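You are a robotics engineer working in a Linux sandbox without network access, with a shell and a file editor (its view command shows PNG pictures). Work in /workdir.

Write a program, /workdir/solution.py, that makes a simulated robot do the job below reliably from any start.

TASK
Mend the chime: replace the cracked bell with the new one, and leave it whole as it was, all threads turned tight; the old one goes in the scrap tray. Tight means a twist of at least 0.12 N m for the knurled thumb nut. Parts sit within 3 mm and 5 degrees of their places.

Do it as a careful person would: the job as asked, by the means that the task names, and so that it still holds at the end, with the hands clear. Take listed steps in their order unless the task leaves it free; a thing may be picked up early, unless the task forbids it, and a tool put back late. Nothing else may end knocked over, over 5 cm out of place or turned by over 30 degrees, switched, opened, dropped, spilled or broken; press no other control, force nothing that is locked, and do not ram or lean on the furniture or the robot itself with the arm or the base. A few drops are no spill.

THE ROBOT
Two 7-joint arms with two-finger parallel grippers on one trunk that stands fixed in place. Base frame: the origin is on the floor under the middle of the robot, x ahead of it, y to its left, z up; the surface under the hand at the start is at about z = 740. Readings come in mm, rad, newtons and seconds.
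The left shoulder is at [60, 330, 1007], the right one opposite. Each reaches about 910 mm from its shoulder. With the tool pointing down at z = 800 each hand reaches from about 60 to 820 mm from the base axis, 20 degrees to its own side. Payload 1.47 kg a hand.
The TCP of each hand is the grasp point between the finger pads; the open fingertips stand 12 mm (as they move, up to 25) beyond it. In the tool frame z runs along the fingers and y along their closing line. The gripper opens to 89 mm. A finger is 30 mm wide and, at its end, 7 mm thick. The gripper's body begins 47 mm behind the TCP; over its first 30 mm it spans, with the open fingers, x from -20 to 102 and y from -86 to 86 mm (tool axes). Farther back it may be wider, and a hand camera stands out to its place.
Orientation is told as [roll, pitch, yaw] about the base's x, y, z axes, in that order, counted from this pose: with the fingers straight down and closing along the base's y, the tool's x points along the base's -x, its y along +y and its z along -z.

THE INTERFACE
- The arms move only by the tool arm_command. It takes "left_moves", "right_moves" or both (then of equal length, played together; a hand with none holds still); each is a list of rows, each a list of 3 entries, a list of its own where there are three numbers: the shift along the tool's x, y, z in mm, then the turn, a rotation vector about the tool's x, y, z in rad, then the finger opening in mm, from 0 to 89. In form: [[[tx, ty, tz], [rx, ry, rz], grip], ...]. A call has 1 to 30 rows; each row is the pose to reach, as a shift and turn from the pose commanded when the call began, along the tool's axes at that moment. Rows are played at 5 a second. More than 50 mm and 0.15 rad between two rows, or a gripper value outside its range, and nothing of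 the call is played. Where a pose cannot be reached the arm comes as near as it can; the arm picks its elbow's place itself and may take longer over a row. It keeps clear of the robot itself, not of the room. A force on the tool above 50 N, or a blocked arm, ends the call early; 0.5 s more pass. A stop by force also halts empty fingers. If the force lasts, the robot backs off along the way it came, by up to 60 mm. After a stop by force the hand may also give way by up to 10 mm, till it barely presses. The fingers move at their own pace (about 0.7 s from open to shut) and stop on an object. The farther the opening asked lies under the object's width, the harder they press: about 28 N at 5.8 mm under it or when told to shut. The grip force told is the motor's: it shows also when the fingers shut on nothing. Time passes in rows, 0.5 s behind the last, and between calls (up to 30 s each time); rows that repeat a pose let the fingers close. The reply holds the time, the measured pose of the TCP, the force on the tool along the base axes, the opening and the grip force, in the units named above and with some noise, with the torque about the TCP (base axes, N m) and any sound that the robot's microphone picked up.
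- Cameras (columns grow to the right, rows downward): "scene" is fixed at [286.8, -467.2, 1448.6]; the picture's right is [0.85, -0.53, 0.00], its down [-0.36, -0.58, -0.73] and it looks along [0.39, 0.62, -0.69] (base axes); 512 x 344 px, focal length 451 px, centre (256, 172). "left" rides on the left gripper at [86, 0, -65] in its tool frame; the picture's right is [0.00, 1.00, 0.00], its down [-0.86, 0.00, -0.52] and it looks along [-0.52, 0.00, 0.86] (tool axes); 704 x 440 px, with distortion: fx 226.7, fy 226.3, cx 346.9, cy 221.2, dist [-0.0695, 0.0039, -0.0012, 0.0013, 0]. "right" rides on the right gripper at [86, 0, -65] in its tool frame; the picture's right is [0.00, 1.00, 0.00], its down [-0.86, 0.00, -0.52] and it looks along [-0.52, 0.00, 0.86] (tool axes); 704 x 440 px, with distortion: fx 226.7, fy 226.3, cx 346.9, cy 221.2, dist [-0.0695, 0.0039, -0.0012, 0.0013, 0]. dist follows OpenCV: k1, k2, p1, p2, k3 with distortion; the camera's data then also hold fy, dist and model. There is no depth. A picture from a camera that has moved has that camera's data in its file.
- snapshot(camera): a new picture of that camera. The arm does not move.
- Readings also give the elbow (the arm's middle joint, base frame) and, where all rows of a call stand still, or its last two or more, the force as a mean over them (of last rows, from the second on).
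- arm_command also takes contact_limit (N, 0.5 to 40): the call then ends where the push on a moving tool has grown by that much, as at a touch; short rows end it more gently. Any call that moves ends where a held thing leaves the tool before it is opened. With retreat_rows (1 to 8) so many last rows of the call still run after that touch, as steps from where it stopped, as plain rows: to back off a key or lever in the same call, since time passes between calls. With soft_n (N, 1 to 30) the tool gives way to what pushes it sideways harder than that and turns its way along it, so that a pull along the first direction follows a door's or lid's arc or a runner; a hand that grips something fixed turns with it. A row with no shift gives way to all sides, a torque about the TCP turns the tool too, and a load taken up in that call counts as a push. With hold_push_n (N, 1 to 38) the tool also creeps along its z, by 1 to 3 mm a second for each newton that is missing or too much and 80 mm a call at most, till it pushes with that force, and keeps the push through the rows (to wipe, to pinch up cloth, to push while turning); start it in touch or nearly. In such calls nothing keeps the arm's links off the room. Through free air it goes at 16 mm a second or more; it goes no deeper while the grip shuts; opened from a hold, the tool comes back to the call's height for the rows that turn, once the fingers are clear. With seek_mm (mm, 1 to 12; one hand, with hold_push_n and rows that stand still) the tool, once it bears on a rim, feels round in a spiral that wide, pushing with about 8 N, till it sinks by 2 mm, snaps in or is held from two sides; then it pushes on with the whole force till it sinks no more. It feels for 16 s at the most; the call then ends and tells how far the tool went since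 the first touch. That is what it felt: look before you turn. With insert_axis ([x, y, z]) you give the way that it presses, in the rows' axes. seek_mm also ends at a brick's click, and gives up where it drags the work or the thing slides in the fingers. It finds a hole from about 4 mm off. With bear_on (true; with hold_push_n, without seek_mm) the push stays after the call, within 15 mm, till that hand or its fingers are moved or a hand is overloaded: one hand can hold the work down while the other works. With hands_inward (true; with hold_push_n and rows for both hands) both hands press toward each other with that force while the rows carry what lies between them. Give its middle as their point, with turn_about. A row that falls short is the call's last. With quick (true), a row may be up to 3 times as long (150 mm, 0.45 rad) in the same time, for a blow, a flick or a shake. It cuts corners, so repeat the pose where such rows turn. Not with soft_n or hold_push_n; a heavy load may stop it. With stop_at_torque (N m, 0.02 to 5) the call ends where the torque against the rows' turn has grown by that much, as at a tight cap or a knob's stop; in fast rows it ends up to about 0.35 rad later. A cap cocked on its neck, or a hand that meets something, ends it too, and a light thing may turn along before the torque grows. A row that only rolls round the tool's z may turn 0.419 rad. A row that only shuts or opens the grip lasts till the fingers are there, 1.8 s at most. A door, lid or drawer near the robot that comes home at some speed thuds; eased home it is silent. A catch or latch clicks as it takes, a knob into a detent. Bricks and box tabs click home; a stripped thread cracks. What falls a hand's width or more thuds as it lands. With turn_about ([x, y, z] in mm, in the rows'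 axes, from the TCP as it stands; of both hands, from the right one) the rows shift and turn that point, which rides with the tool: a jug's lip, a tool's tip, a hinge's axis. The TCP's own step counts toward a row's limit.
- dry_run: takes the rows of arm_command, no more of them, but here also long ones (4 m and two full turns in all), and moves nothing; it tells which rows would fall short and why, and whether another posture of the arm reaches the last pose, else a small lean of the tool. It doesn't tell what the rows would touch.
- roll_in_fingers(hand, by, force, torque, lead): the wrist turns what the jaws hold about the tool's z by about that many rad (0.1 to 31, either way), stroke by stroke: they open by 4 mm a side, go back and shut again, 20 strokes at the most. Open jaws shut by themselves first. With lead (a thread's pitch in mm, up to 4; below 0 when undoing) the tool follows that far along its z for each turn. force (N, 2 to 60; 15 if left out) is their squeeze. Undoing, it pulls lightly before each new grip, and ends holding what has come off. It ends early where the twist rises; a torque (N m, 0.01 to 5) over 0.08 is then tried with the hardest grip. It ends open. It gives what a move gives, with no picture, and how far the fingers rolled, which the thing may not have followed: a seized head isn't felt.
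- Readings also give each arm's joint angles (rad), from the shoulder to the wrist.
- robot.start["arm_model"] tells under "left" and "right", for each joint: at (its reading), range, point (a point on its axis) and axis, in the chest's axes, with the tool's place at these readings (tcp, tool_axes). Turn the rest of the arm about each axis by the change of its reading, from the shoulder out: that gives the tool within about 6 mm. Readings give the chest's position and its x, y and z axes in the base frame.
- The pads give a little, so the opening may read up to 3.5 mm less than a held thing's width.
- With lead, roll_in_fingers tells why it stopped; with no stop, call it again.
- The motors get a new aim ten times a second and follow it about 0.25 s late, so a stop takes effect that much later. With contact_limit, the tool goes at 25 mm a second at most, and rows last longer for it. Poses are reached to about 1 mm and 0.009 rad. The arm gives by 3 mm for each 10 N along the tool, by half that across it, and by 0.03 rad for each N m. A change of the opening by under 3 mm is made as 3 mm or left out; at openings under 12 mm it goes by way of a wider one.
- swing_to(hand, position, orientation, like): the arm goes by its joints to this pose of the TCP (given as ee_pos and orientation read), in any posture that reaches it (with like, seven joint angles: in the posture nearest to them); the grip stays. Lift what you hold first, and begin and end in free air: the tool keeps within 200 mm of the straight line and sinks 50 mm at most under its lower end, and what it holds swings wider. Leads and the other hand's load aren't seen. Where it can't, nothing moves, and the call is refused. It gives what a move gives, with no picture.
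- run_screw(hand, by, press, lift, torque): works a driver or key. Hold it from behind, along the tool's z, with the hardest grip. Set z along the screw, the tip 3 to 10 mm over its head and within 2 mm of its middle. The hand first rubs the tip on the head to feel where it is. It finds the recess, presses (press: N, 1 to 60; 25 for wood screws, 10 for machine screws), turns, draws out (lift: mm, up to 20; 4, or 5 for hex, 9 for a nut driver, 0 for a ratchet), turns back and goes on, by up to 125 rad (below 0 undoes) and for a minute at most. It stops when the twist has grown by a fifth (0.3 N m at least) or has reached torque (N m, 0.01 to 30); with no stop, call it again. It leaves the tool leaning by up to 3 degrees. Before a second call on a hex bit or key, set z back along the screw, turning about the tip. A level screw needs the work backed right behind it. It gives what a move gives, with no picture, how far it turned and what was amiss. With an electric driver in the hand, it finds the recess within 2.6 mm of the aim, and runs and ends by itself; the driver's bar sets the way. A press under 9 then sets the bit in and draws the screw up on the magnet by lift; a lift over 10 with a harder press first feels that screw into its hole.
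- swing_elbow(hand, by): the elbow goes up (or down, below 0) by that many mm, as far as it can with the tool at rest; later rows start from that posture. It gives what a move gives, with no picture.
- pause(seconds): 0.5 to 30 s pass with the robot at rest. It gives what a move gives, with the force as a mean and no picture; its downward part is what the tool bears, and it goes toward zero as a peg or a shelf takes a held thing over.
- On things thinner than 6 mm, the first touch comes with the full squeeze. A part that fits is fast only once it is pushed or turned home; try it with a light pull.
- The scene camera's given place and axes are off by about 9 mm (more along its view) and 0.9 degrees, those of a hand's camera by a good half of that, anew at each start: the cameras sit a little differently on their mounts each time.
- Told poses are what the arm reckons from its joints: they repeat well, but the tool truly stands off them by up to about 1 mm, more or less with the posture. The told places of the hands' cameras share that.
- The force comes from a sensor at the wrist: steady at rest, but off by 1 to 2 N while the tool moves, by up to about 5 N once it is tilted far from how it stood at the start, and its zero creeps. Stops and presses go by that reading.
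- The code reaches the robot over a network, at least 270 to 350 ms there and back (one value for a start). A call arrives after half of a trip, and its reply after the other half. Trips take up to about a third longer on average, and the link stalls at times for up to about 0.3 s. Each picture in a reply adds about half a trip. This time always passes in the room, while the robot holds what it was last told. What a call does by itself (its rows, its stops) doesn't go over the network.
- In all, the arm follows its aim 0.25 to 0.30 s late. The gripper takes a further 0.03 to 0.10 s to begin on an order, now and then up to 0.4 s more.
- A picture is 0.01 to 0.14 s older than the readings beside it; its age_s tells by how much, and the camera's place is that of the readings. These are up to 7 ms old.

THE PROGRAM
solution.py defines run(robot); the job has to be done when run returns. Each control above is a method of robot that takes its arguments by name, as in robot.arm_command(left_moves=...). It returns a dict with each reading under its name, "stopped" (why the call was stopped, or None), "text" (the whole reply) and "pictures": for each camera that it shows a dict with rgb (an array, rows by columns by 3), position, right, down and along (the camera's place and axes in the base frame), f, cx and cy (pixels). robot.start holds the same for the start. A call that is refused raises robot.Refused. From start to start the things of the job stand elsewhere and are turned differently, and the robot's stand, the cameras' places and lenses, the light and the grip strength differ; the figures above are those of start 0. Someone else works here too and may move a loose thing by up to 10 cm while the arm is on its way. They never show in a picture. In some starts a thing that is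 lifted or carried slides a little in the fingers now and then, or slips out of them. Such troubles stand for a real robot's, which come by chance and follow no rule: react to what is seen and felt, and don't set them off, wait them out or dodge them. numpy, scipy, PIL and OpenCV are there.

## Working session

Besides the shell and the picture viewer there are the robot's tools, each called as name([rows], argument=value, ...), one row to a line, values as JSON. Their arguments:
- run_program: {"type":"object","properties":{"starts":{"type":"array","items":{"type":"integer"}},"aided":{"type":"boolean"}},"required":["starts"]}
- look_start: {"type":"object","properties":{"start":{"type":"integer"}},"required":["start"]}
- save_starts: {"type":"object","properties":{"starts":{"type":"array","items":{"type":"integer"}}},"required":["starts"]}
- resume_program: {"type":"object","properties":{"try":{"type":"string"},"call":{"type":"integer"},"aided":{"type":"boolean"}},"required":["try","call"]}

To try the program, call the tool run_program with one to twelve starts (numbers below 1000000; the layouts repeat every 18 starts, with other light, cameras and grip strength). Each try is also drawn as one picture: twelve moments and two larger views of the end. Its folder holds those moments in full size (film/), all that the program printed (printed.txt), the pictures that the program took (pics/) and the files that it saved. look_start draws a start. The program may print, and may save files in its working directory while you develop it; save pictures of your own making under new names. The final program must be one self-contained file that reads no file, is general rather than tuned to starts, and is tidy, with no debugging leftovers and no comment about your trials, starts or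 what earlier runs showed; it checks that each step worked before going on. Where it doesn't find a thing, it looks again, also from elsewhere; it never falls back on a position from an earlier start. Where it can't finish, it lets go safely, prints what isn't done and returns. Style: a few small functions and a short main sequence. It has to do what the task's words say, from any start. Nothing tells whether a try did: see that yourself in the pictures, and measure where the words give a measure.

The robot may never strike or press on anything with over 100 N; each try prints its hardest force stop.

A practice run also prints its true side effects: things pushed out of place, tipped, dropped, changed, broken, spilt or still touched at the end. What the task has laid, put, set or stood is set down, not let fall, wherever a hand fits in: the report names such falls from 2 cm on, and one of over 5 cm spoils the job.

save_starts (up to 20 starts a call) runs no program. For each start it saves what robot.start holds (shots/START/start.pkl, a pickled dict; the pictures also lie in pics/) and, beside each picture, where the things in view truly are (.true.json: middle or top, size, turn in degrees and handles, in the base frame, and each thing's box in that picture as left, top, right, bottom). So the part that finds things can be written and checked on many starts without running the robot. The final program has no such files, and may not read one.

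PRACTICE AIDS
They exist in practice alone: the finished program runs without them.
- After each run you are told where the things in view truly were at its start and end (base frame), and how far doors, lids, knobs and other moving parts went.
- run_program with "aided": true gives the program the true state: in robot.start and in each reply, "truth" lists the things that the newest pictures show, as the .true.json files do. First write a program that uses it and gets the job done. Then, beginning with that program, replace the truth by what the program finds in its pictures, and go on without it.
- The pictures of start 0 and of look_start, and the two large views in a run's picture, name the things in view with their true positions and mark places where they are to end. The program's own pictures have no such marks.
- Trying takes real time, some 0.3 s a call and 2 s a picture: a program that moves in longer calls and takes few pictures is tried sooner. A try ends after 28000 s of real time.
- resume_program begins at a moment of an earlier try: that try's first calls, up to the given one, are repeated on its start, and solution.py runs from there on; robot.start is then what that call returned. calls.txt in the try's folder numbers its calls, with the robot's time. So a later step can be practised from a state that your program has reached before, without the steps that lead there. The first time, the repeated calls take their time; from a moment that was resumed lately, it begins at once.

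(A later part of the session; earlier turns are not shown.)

View /workdir/dev/ends.png

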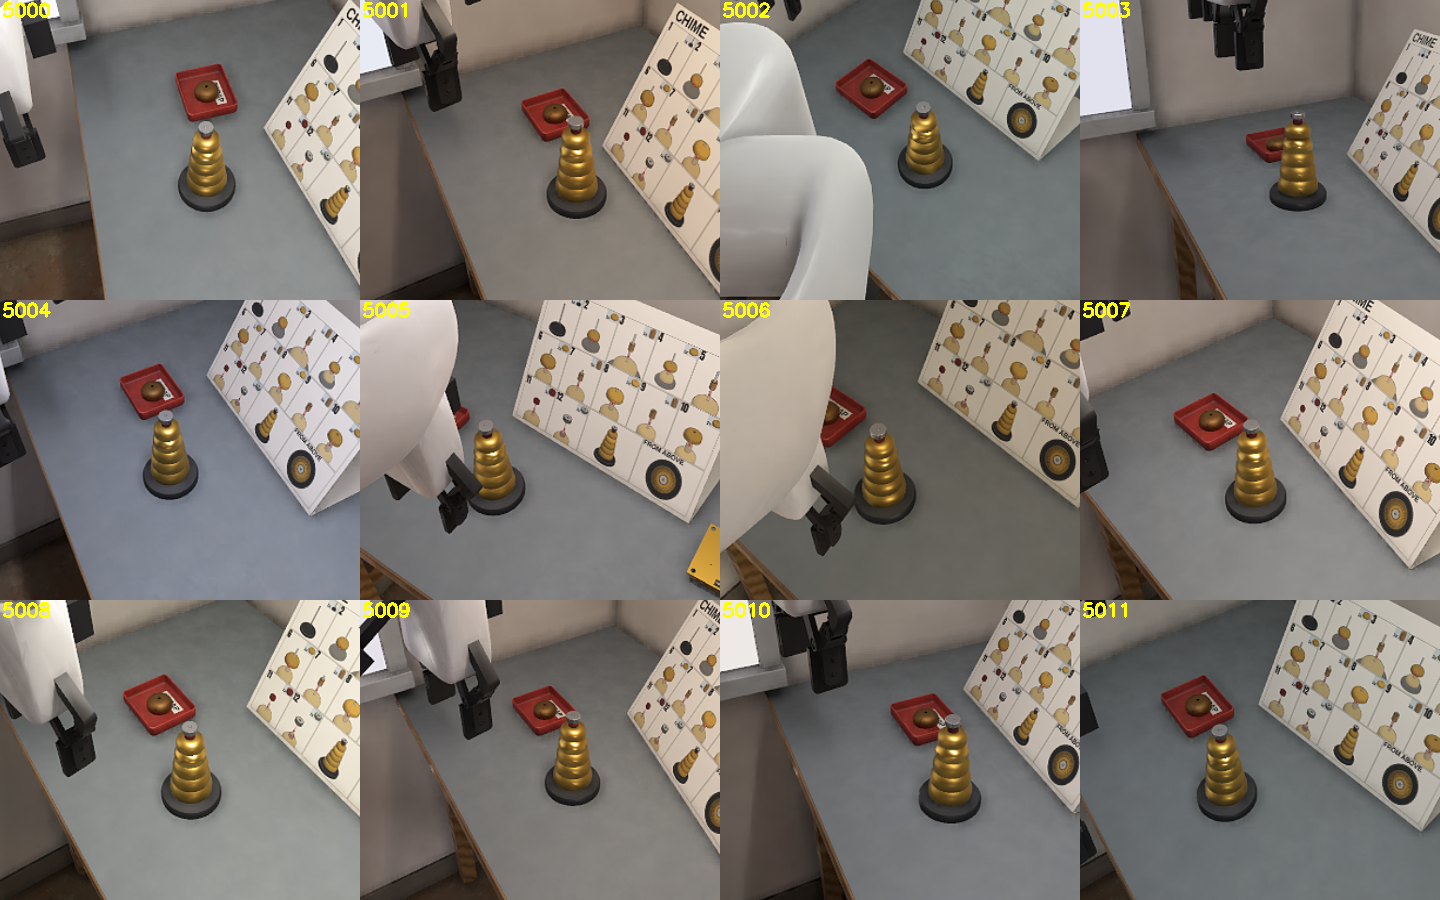

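View /workdir/dev/z.png

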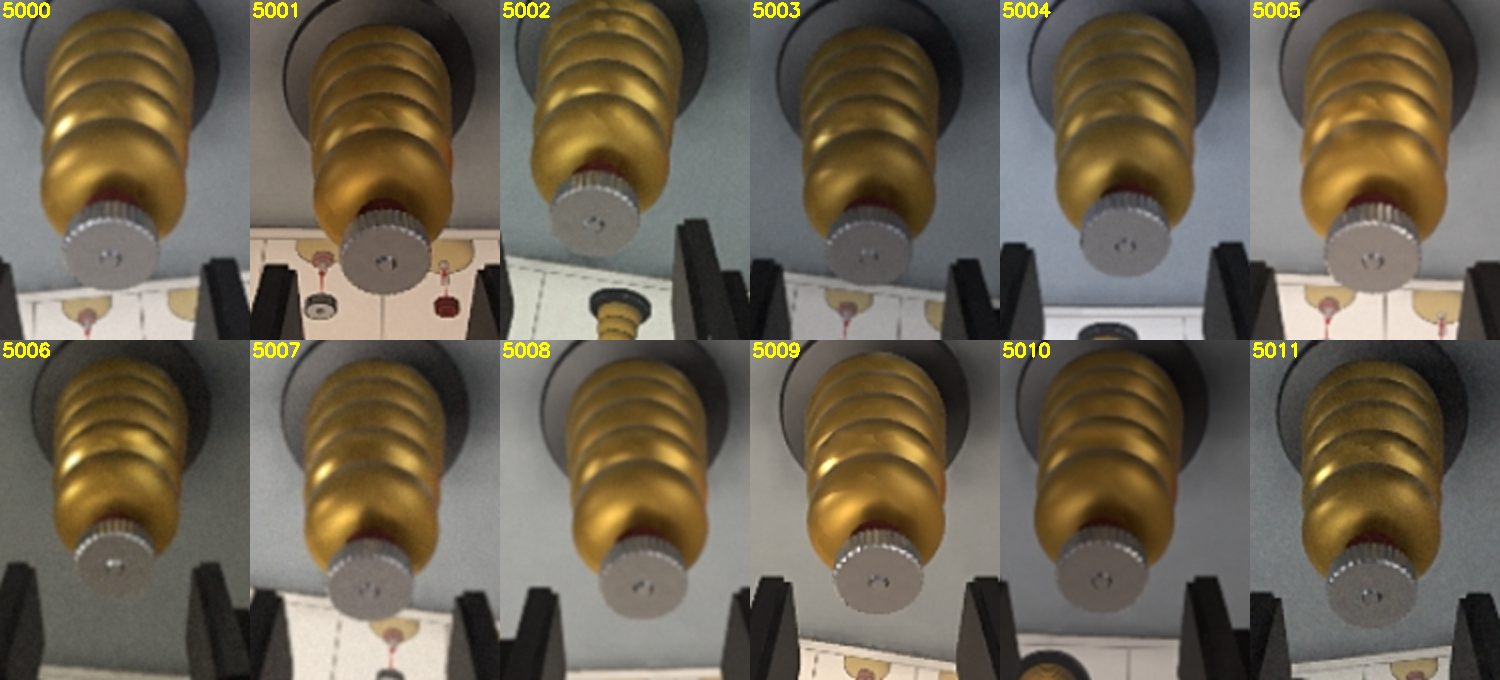

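View /workdir/dev/sheet_5011.png

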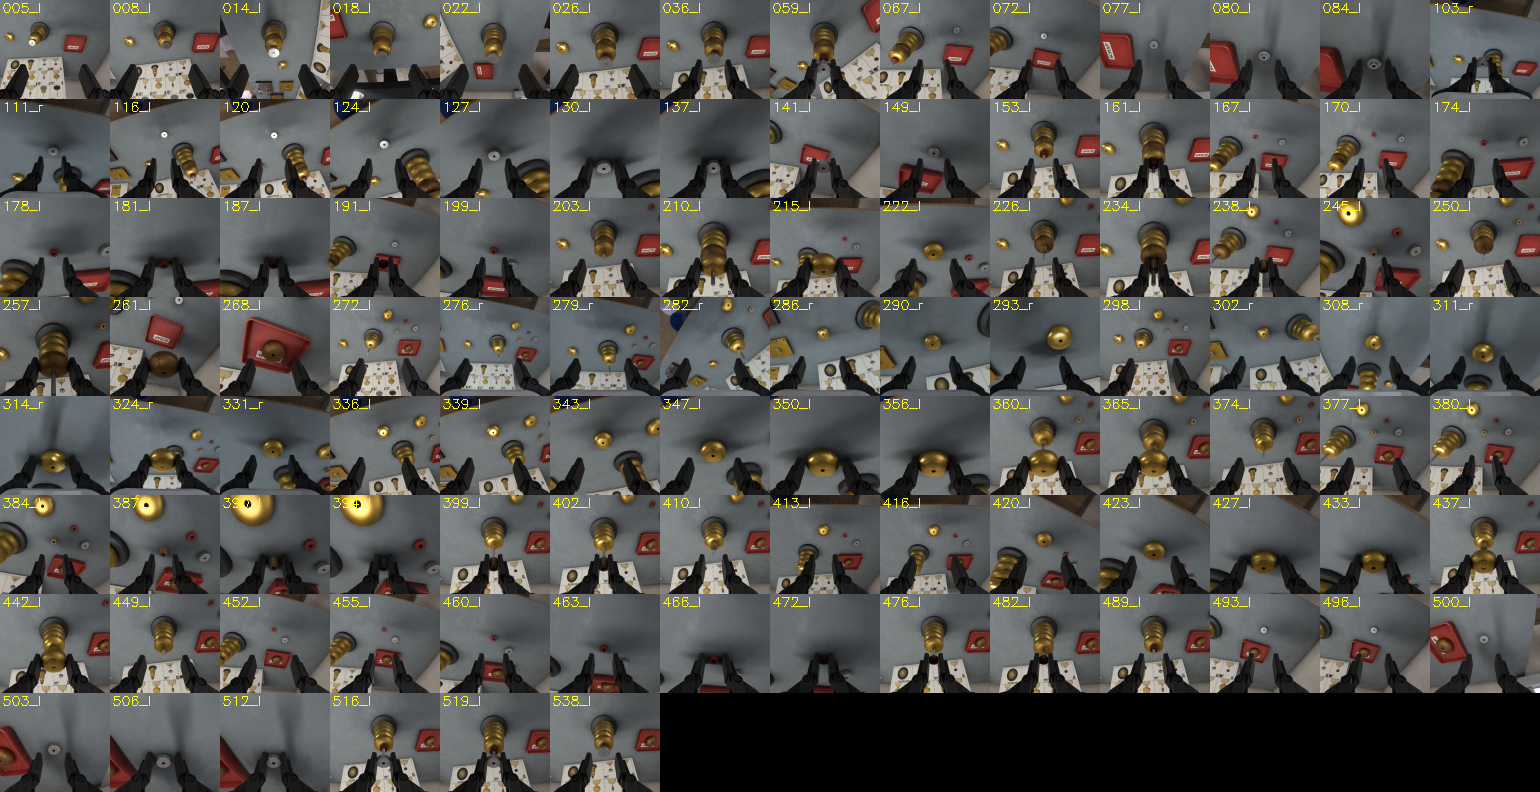

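View /workdir/dev/sheet_5010.png

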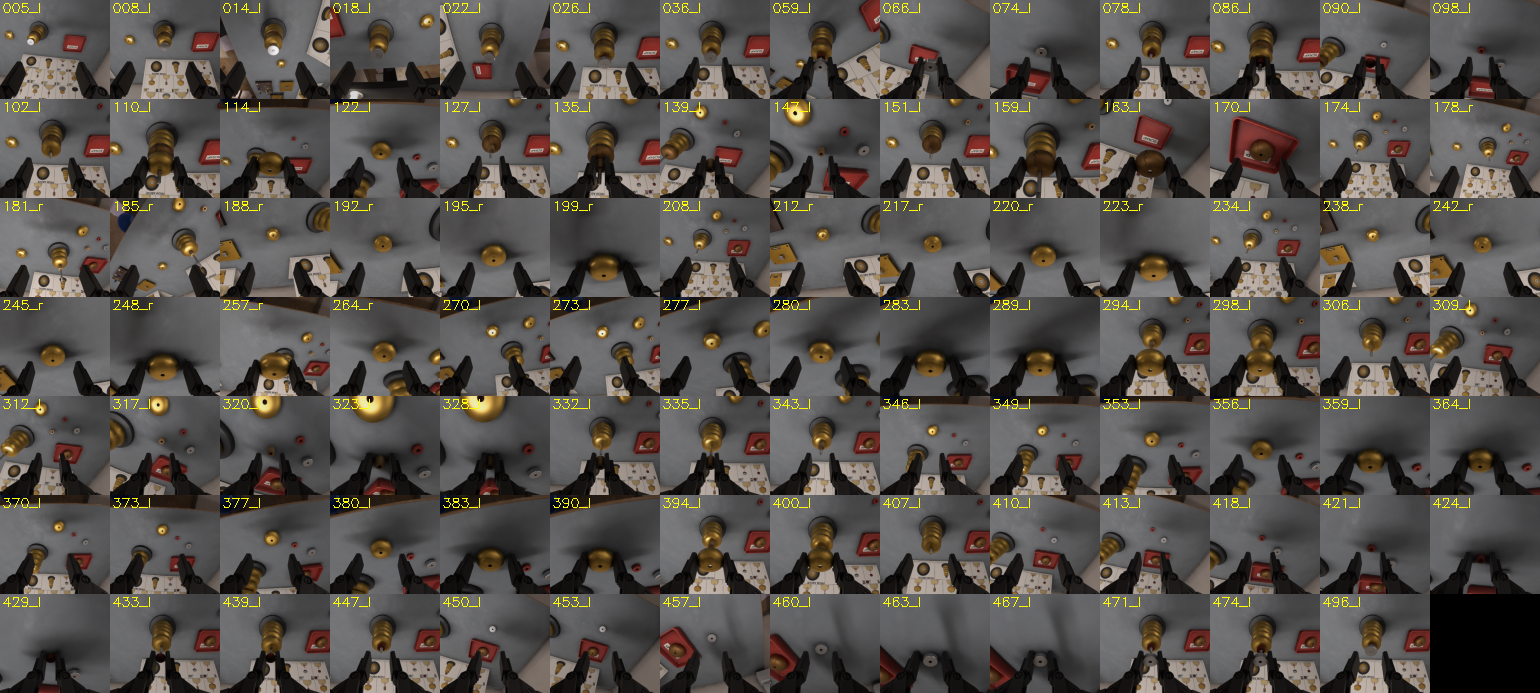

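View /workdir/dev/sheet_5002.png

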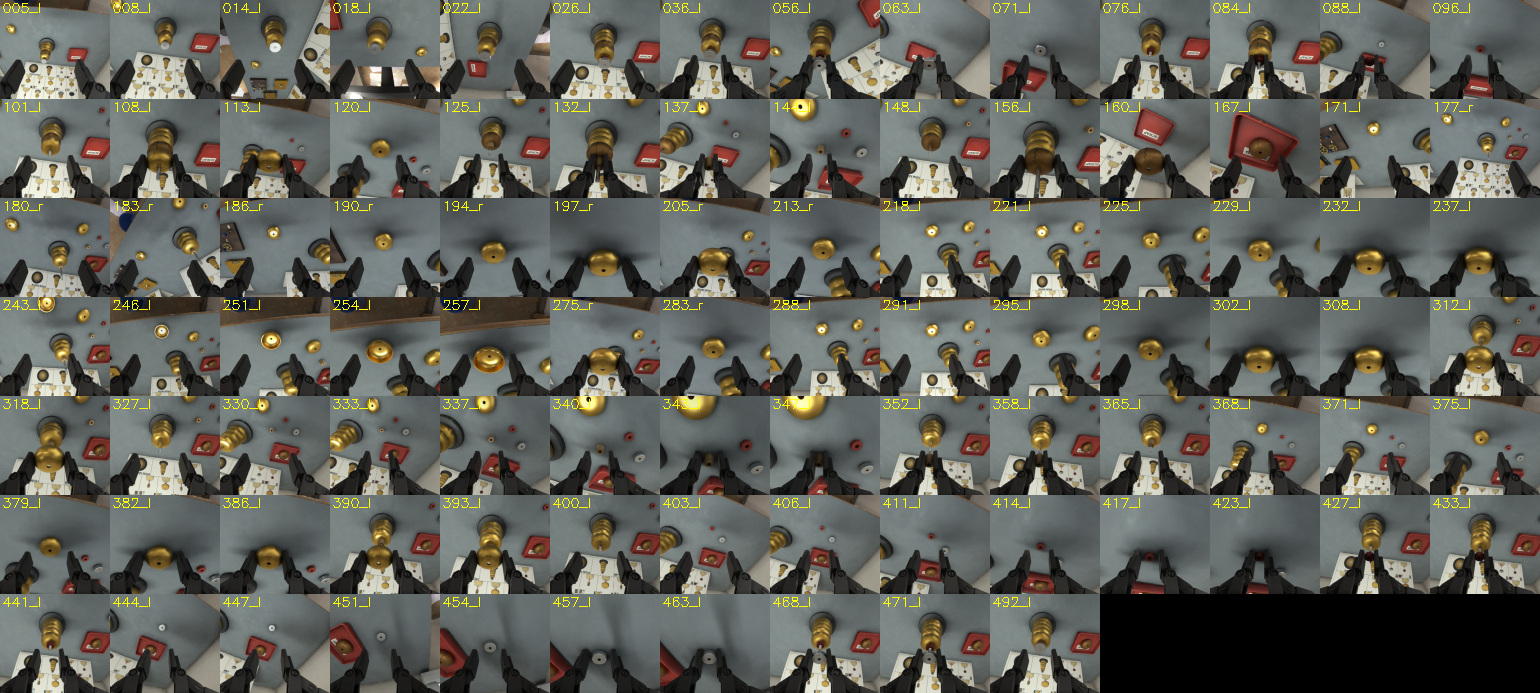

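View /workdir/dev/sheet_5004.png

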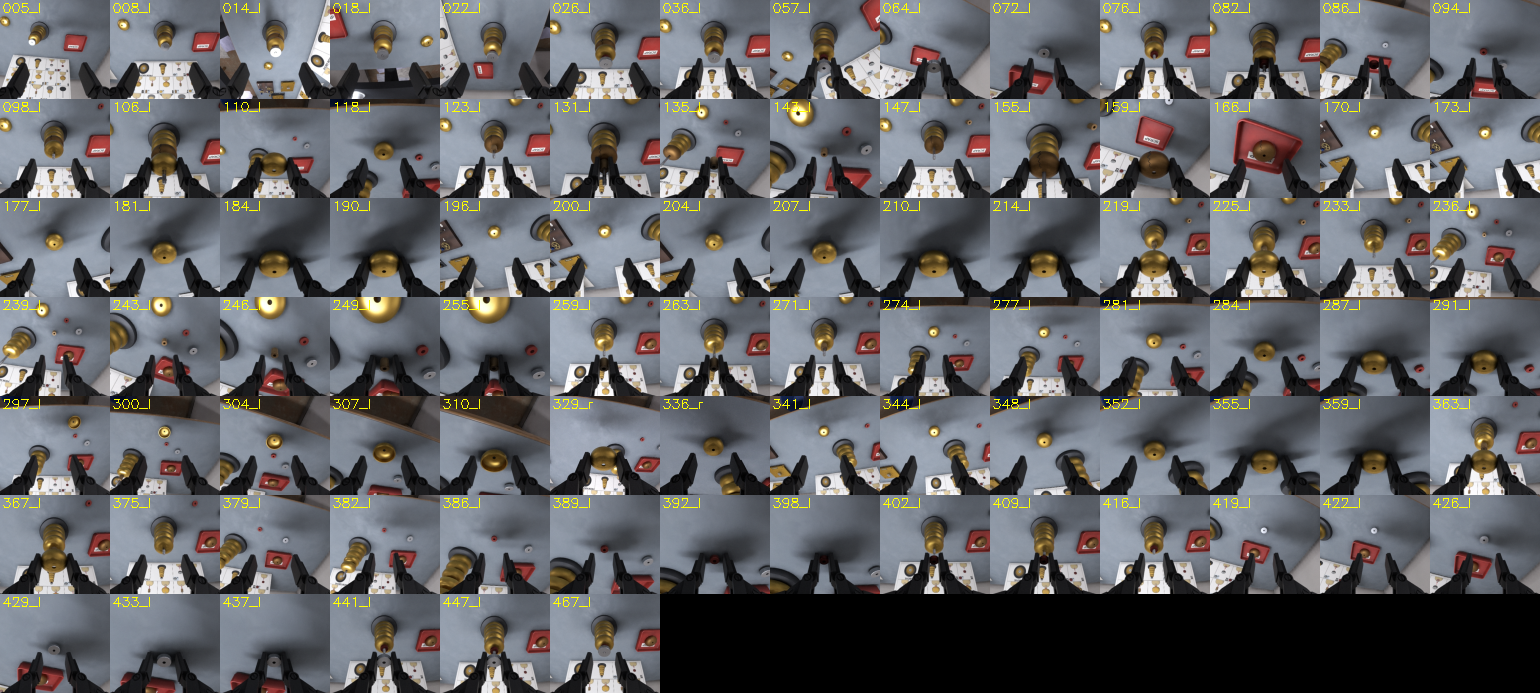

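View /workdir/dev/sheet_5005.png

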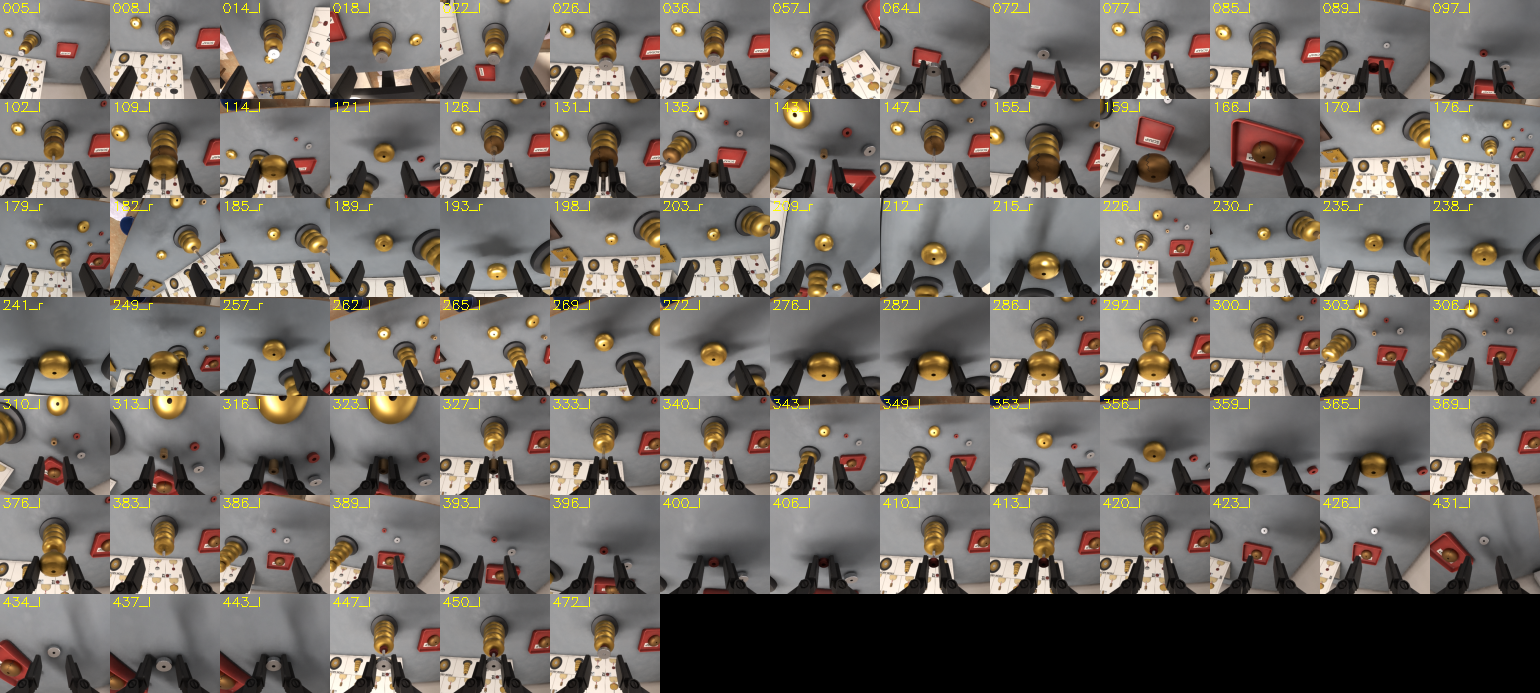

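View /workdir/dev/sheet_5000.png

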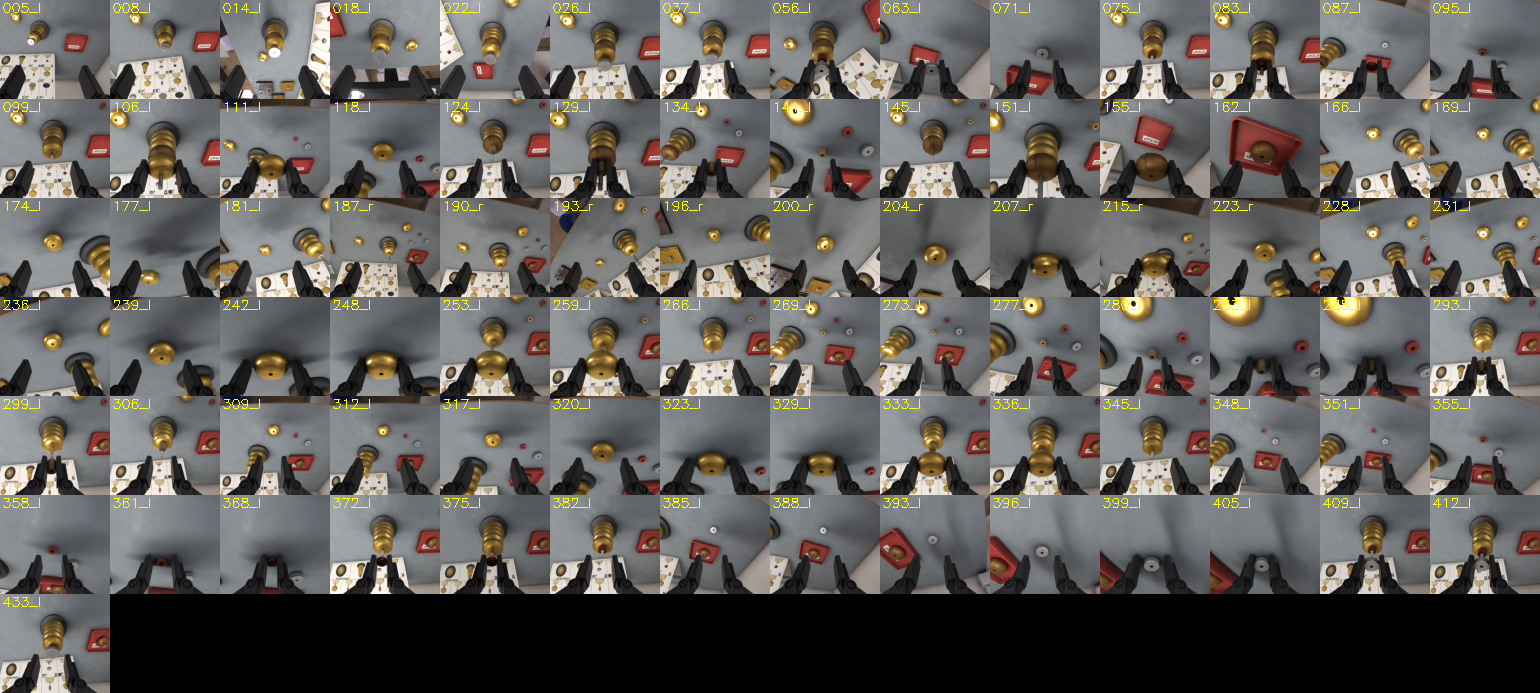

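View /workdir/dev/sheet_5006.png

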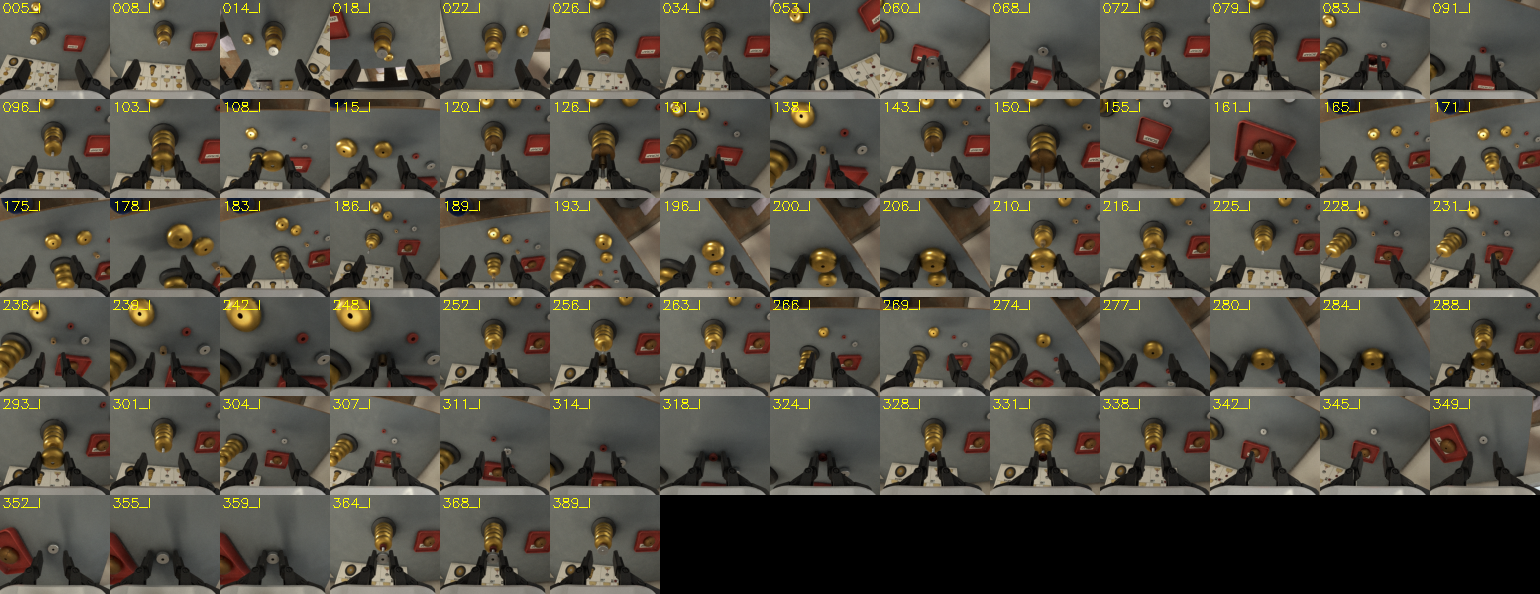

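View /workdir/dev/sheet_5007.png

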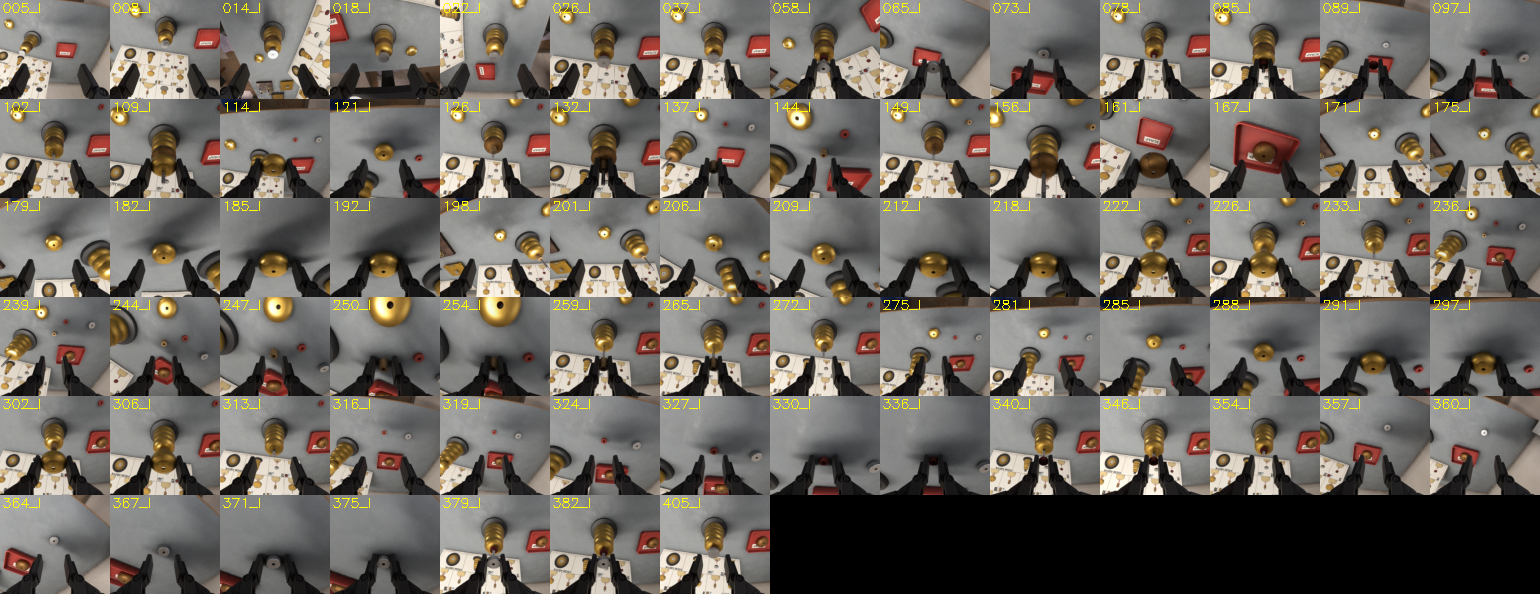

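```bash
cd /workdir && cmp solution.py dev/final_v5.py && echo same && wc -l solution.py && python3 -m py_compile solution.py && echo compiles && grep -nE "open\(|pickle|truth|imwrite|imread|np\.load|np\.save" solution.py | head
```

```text
same
923 solution.py
compiles
```

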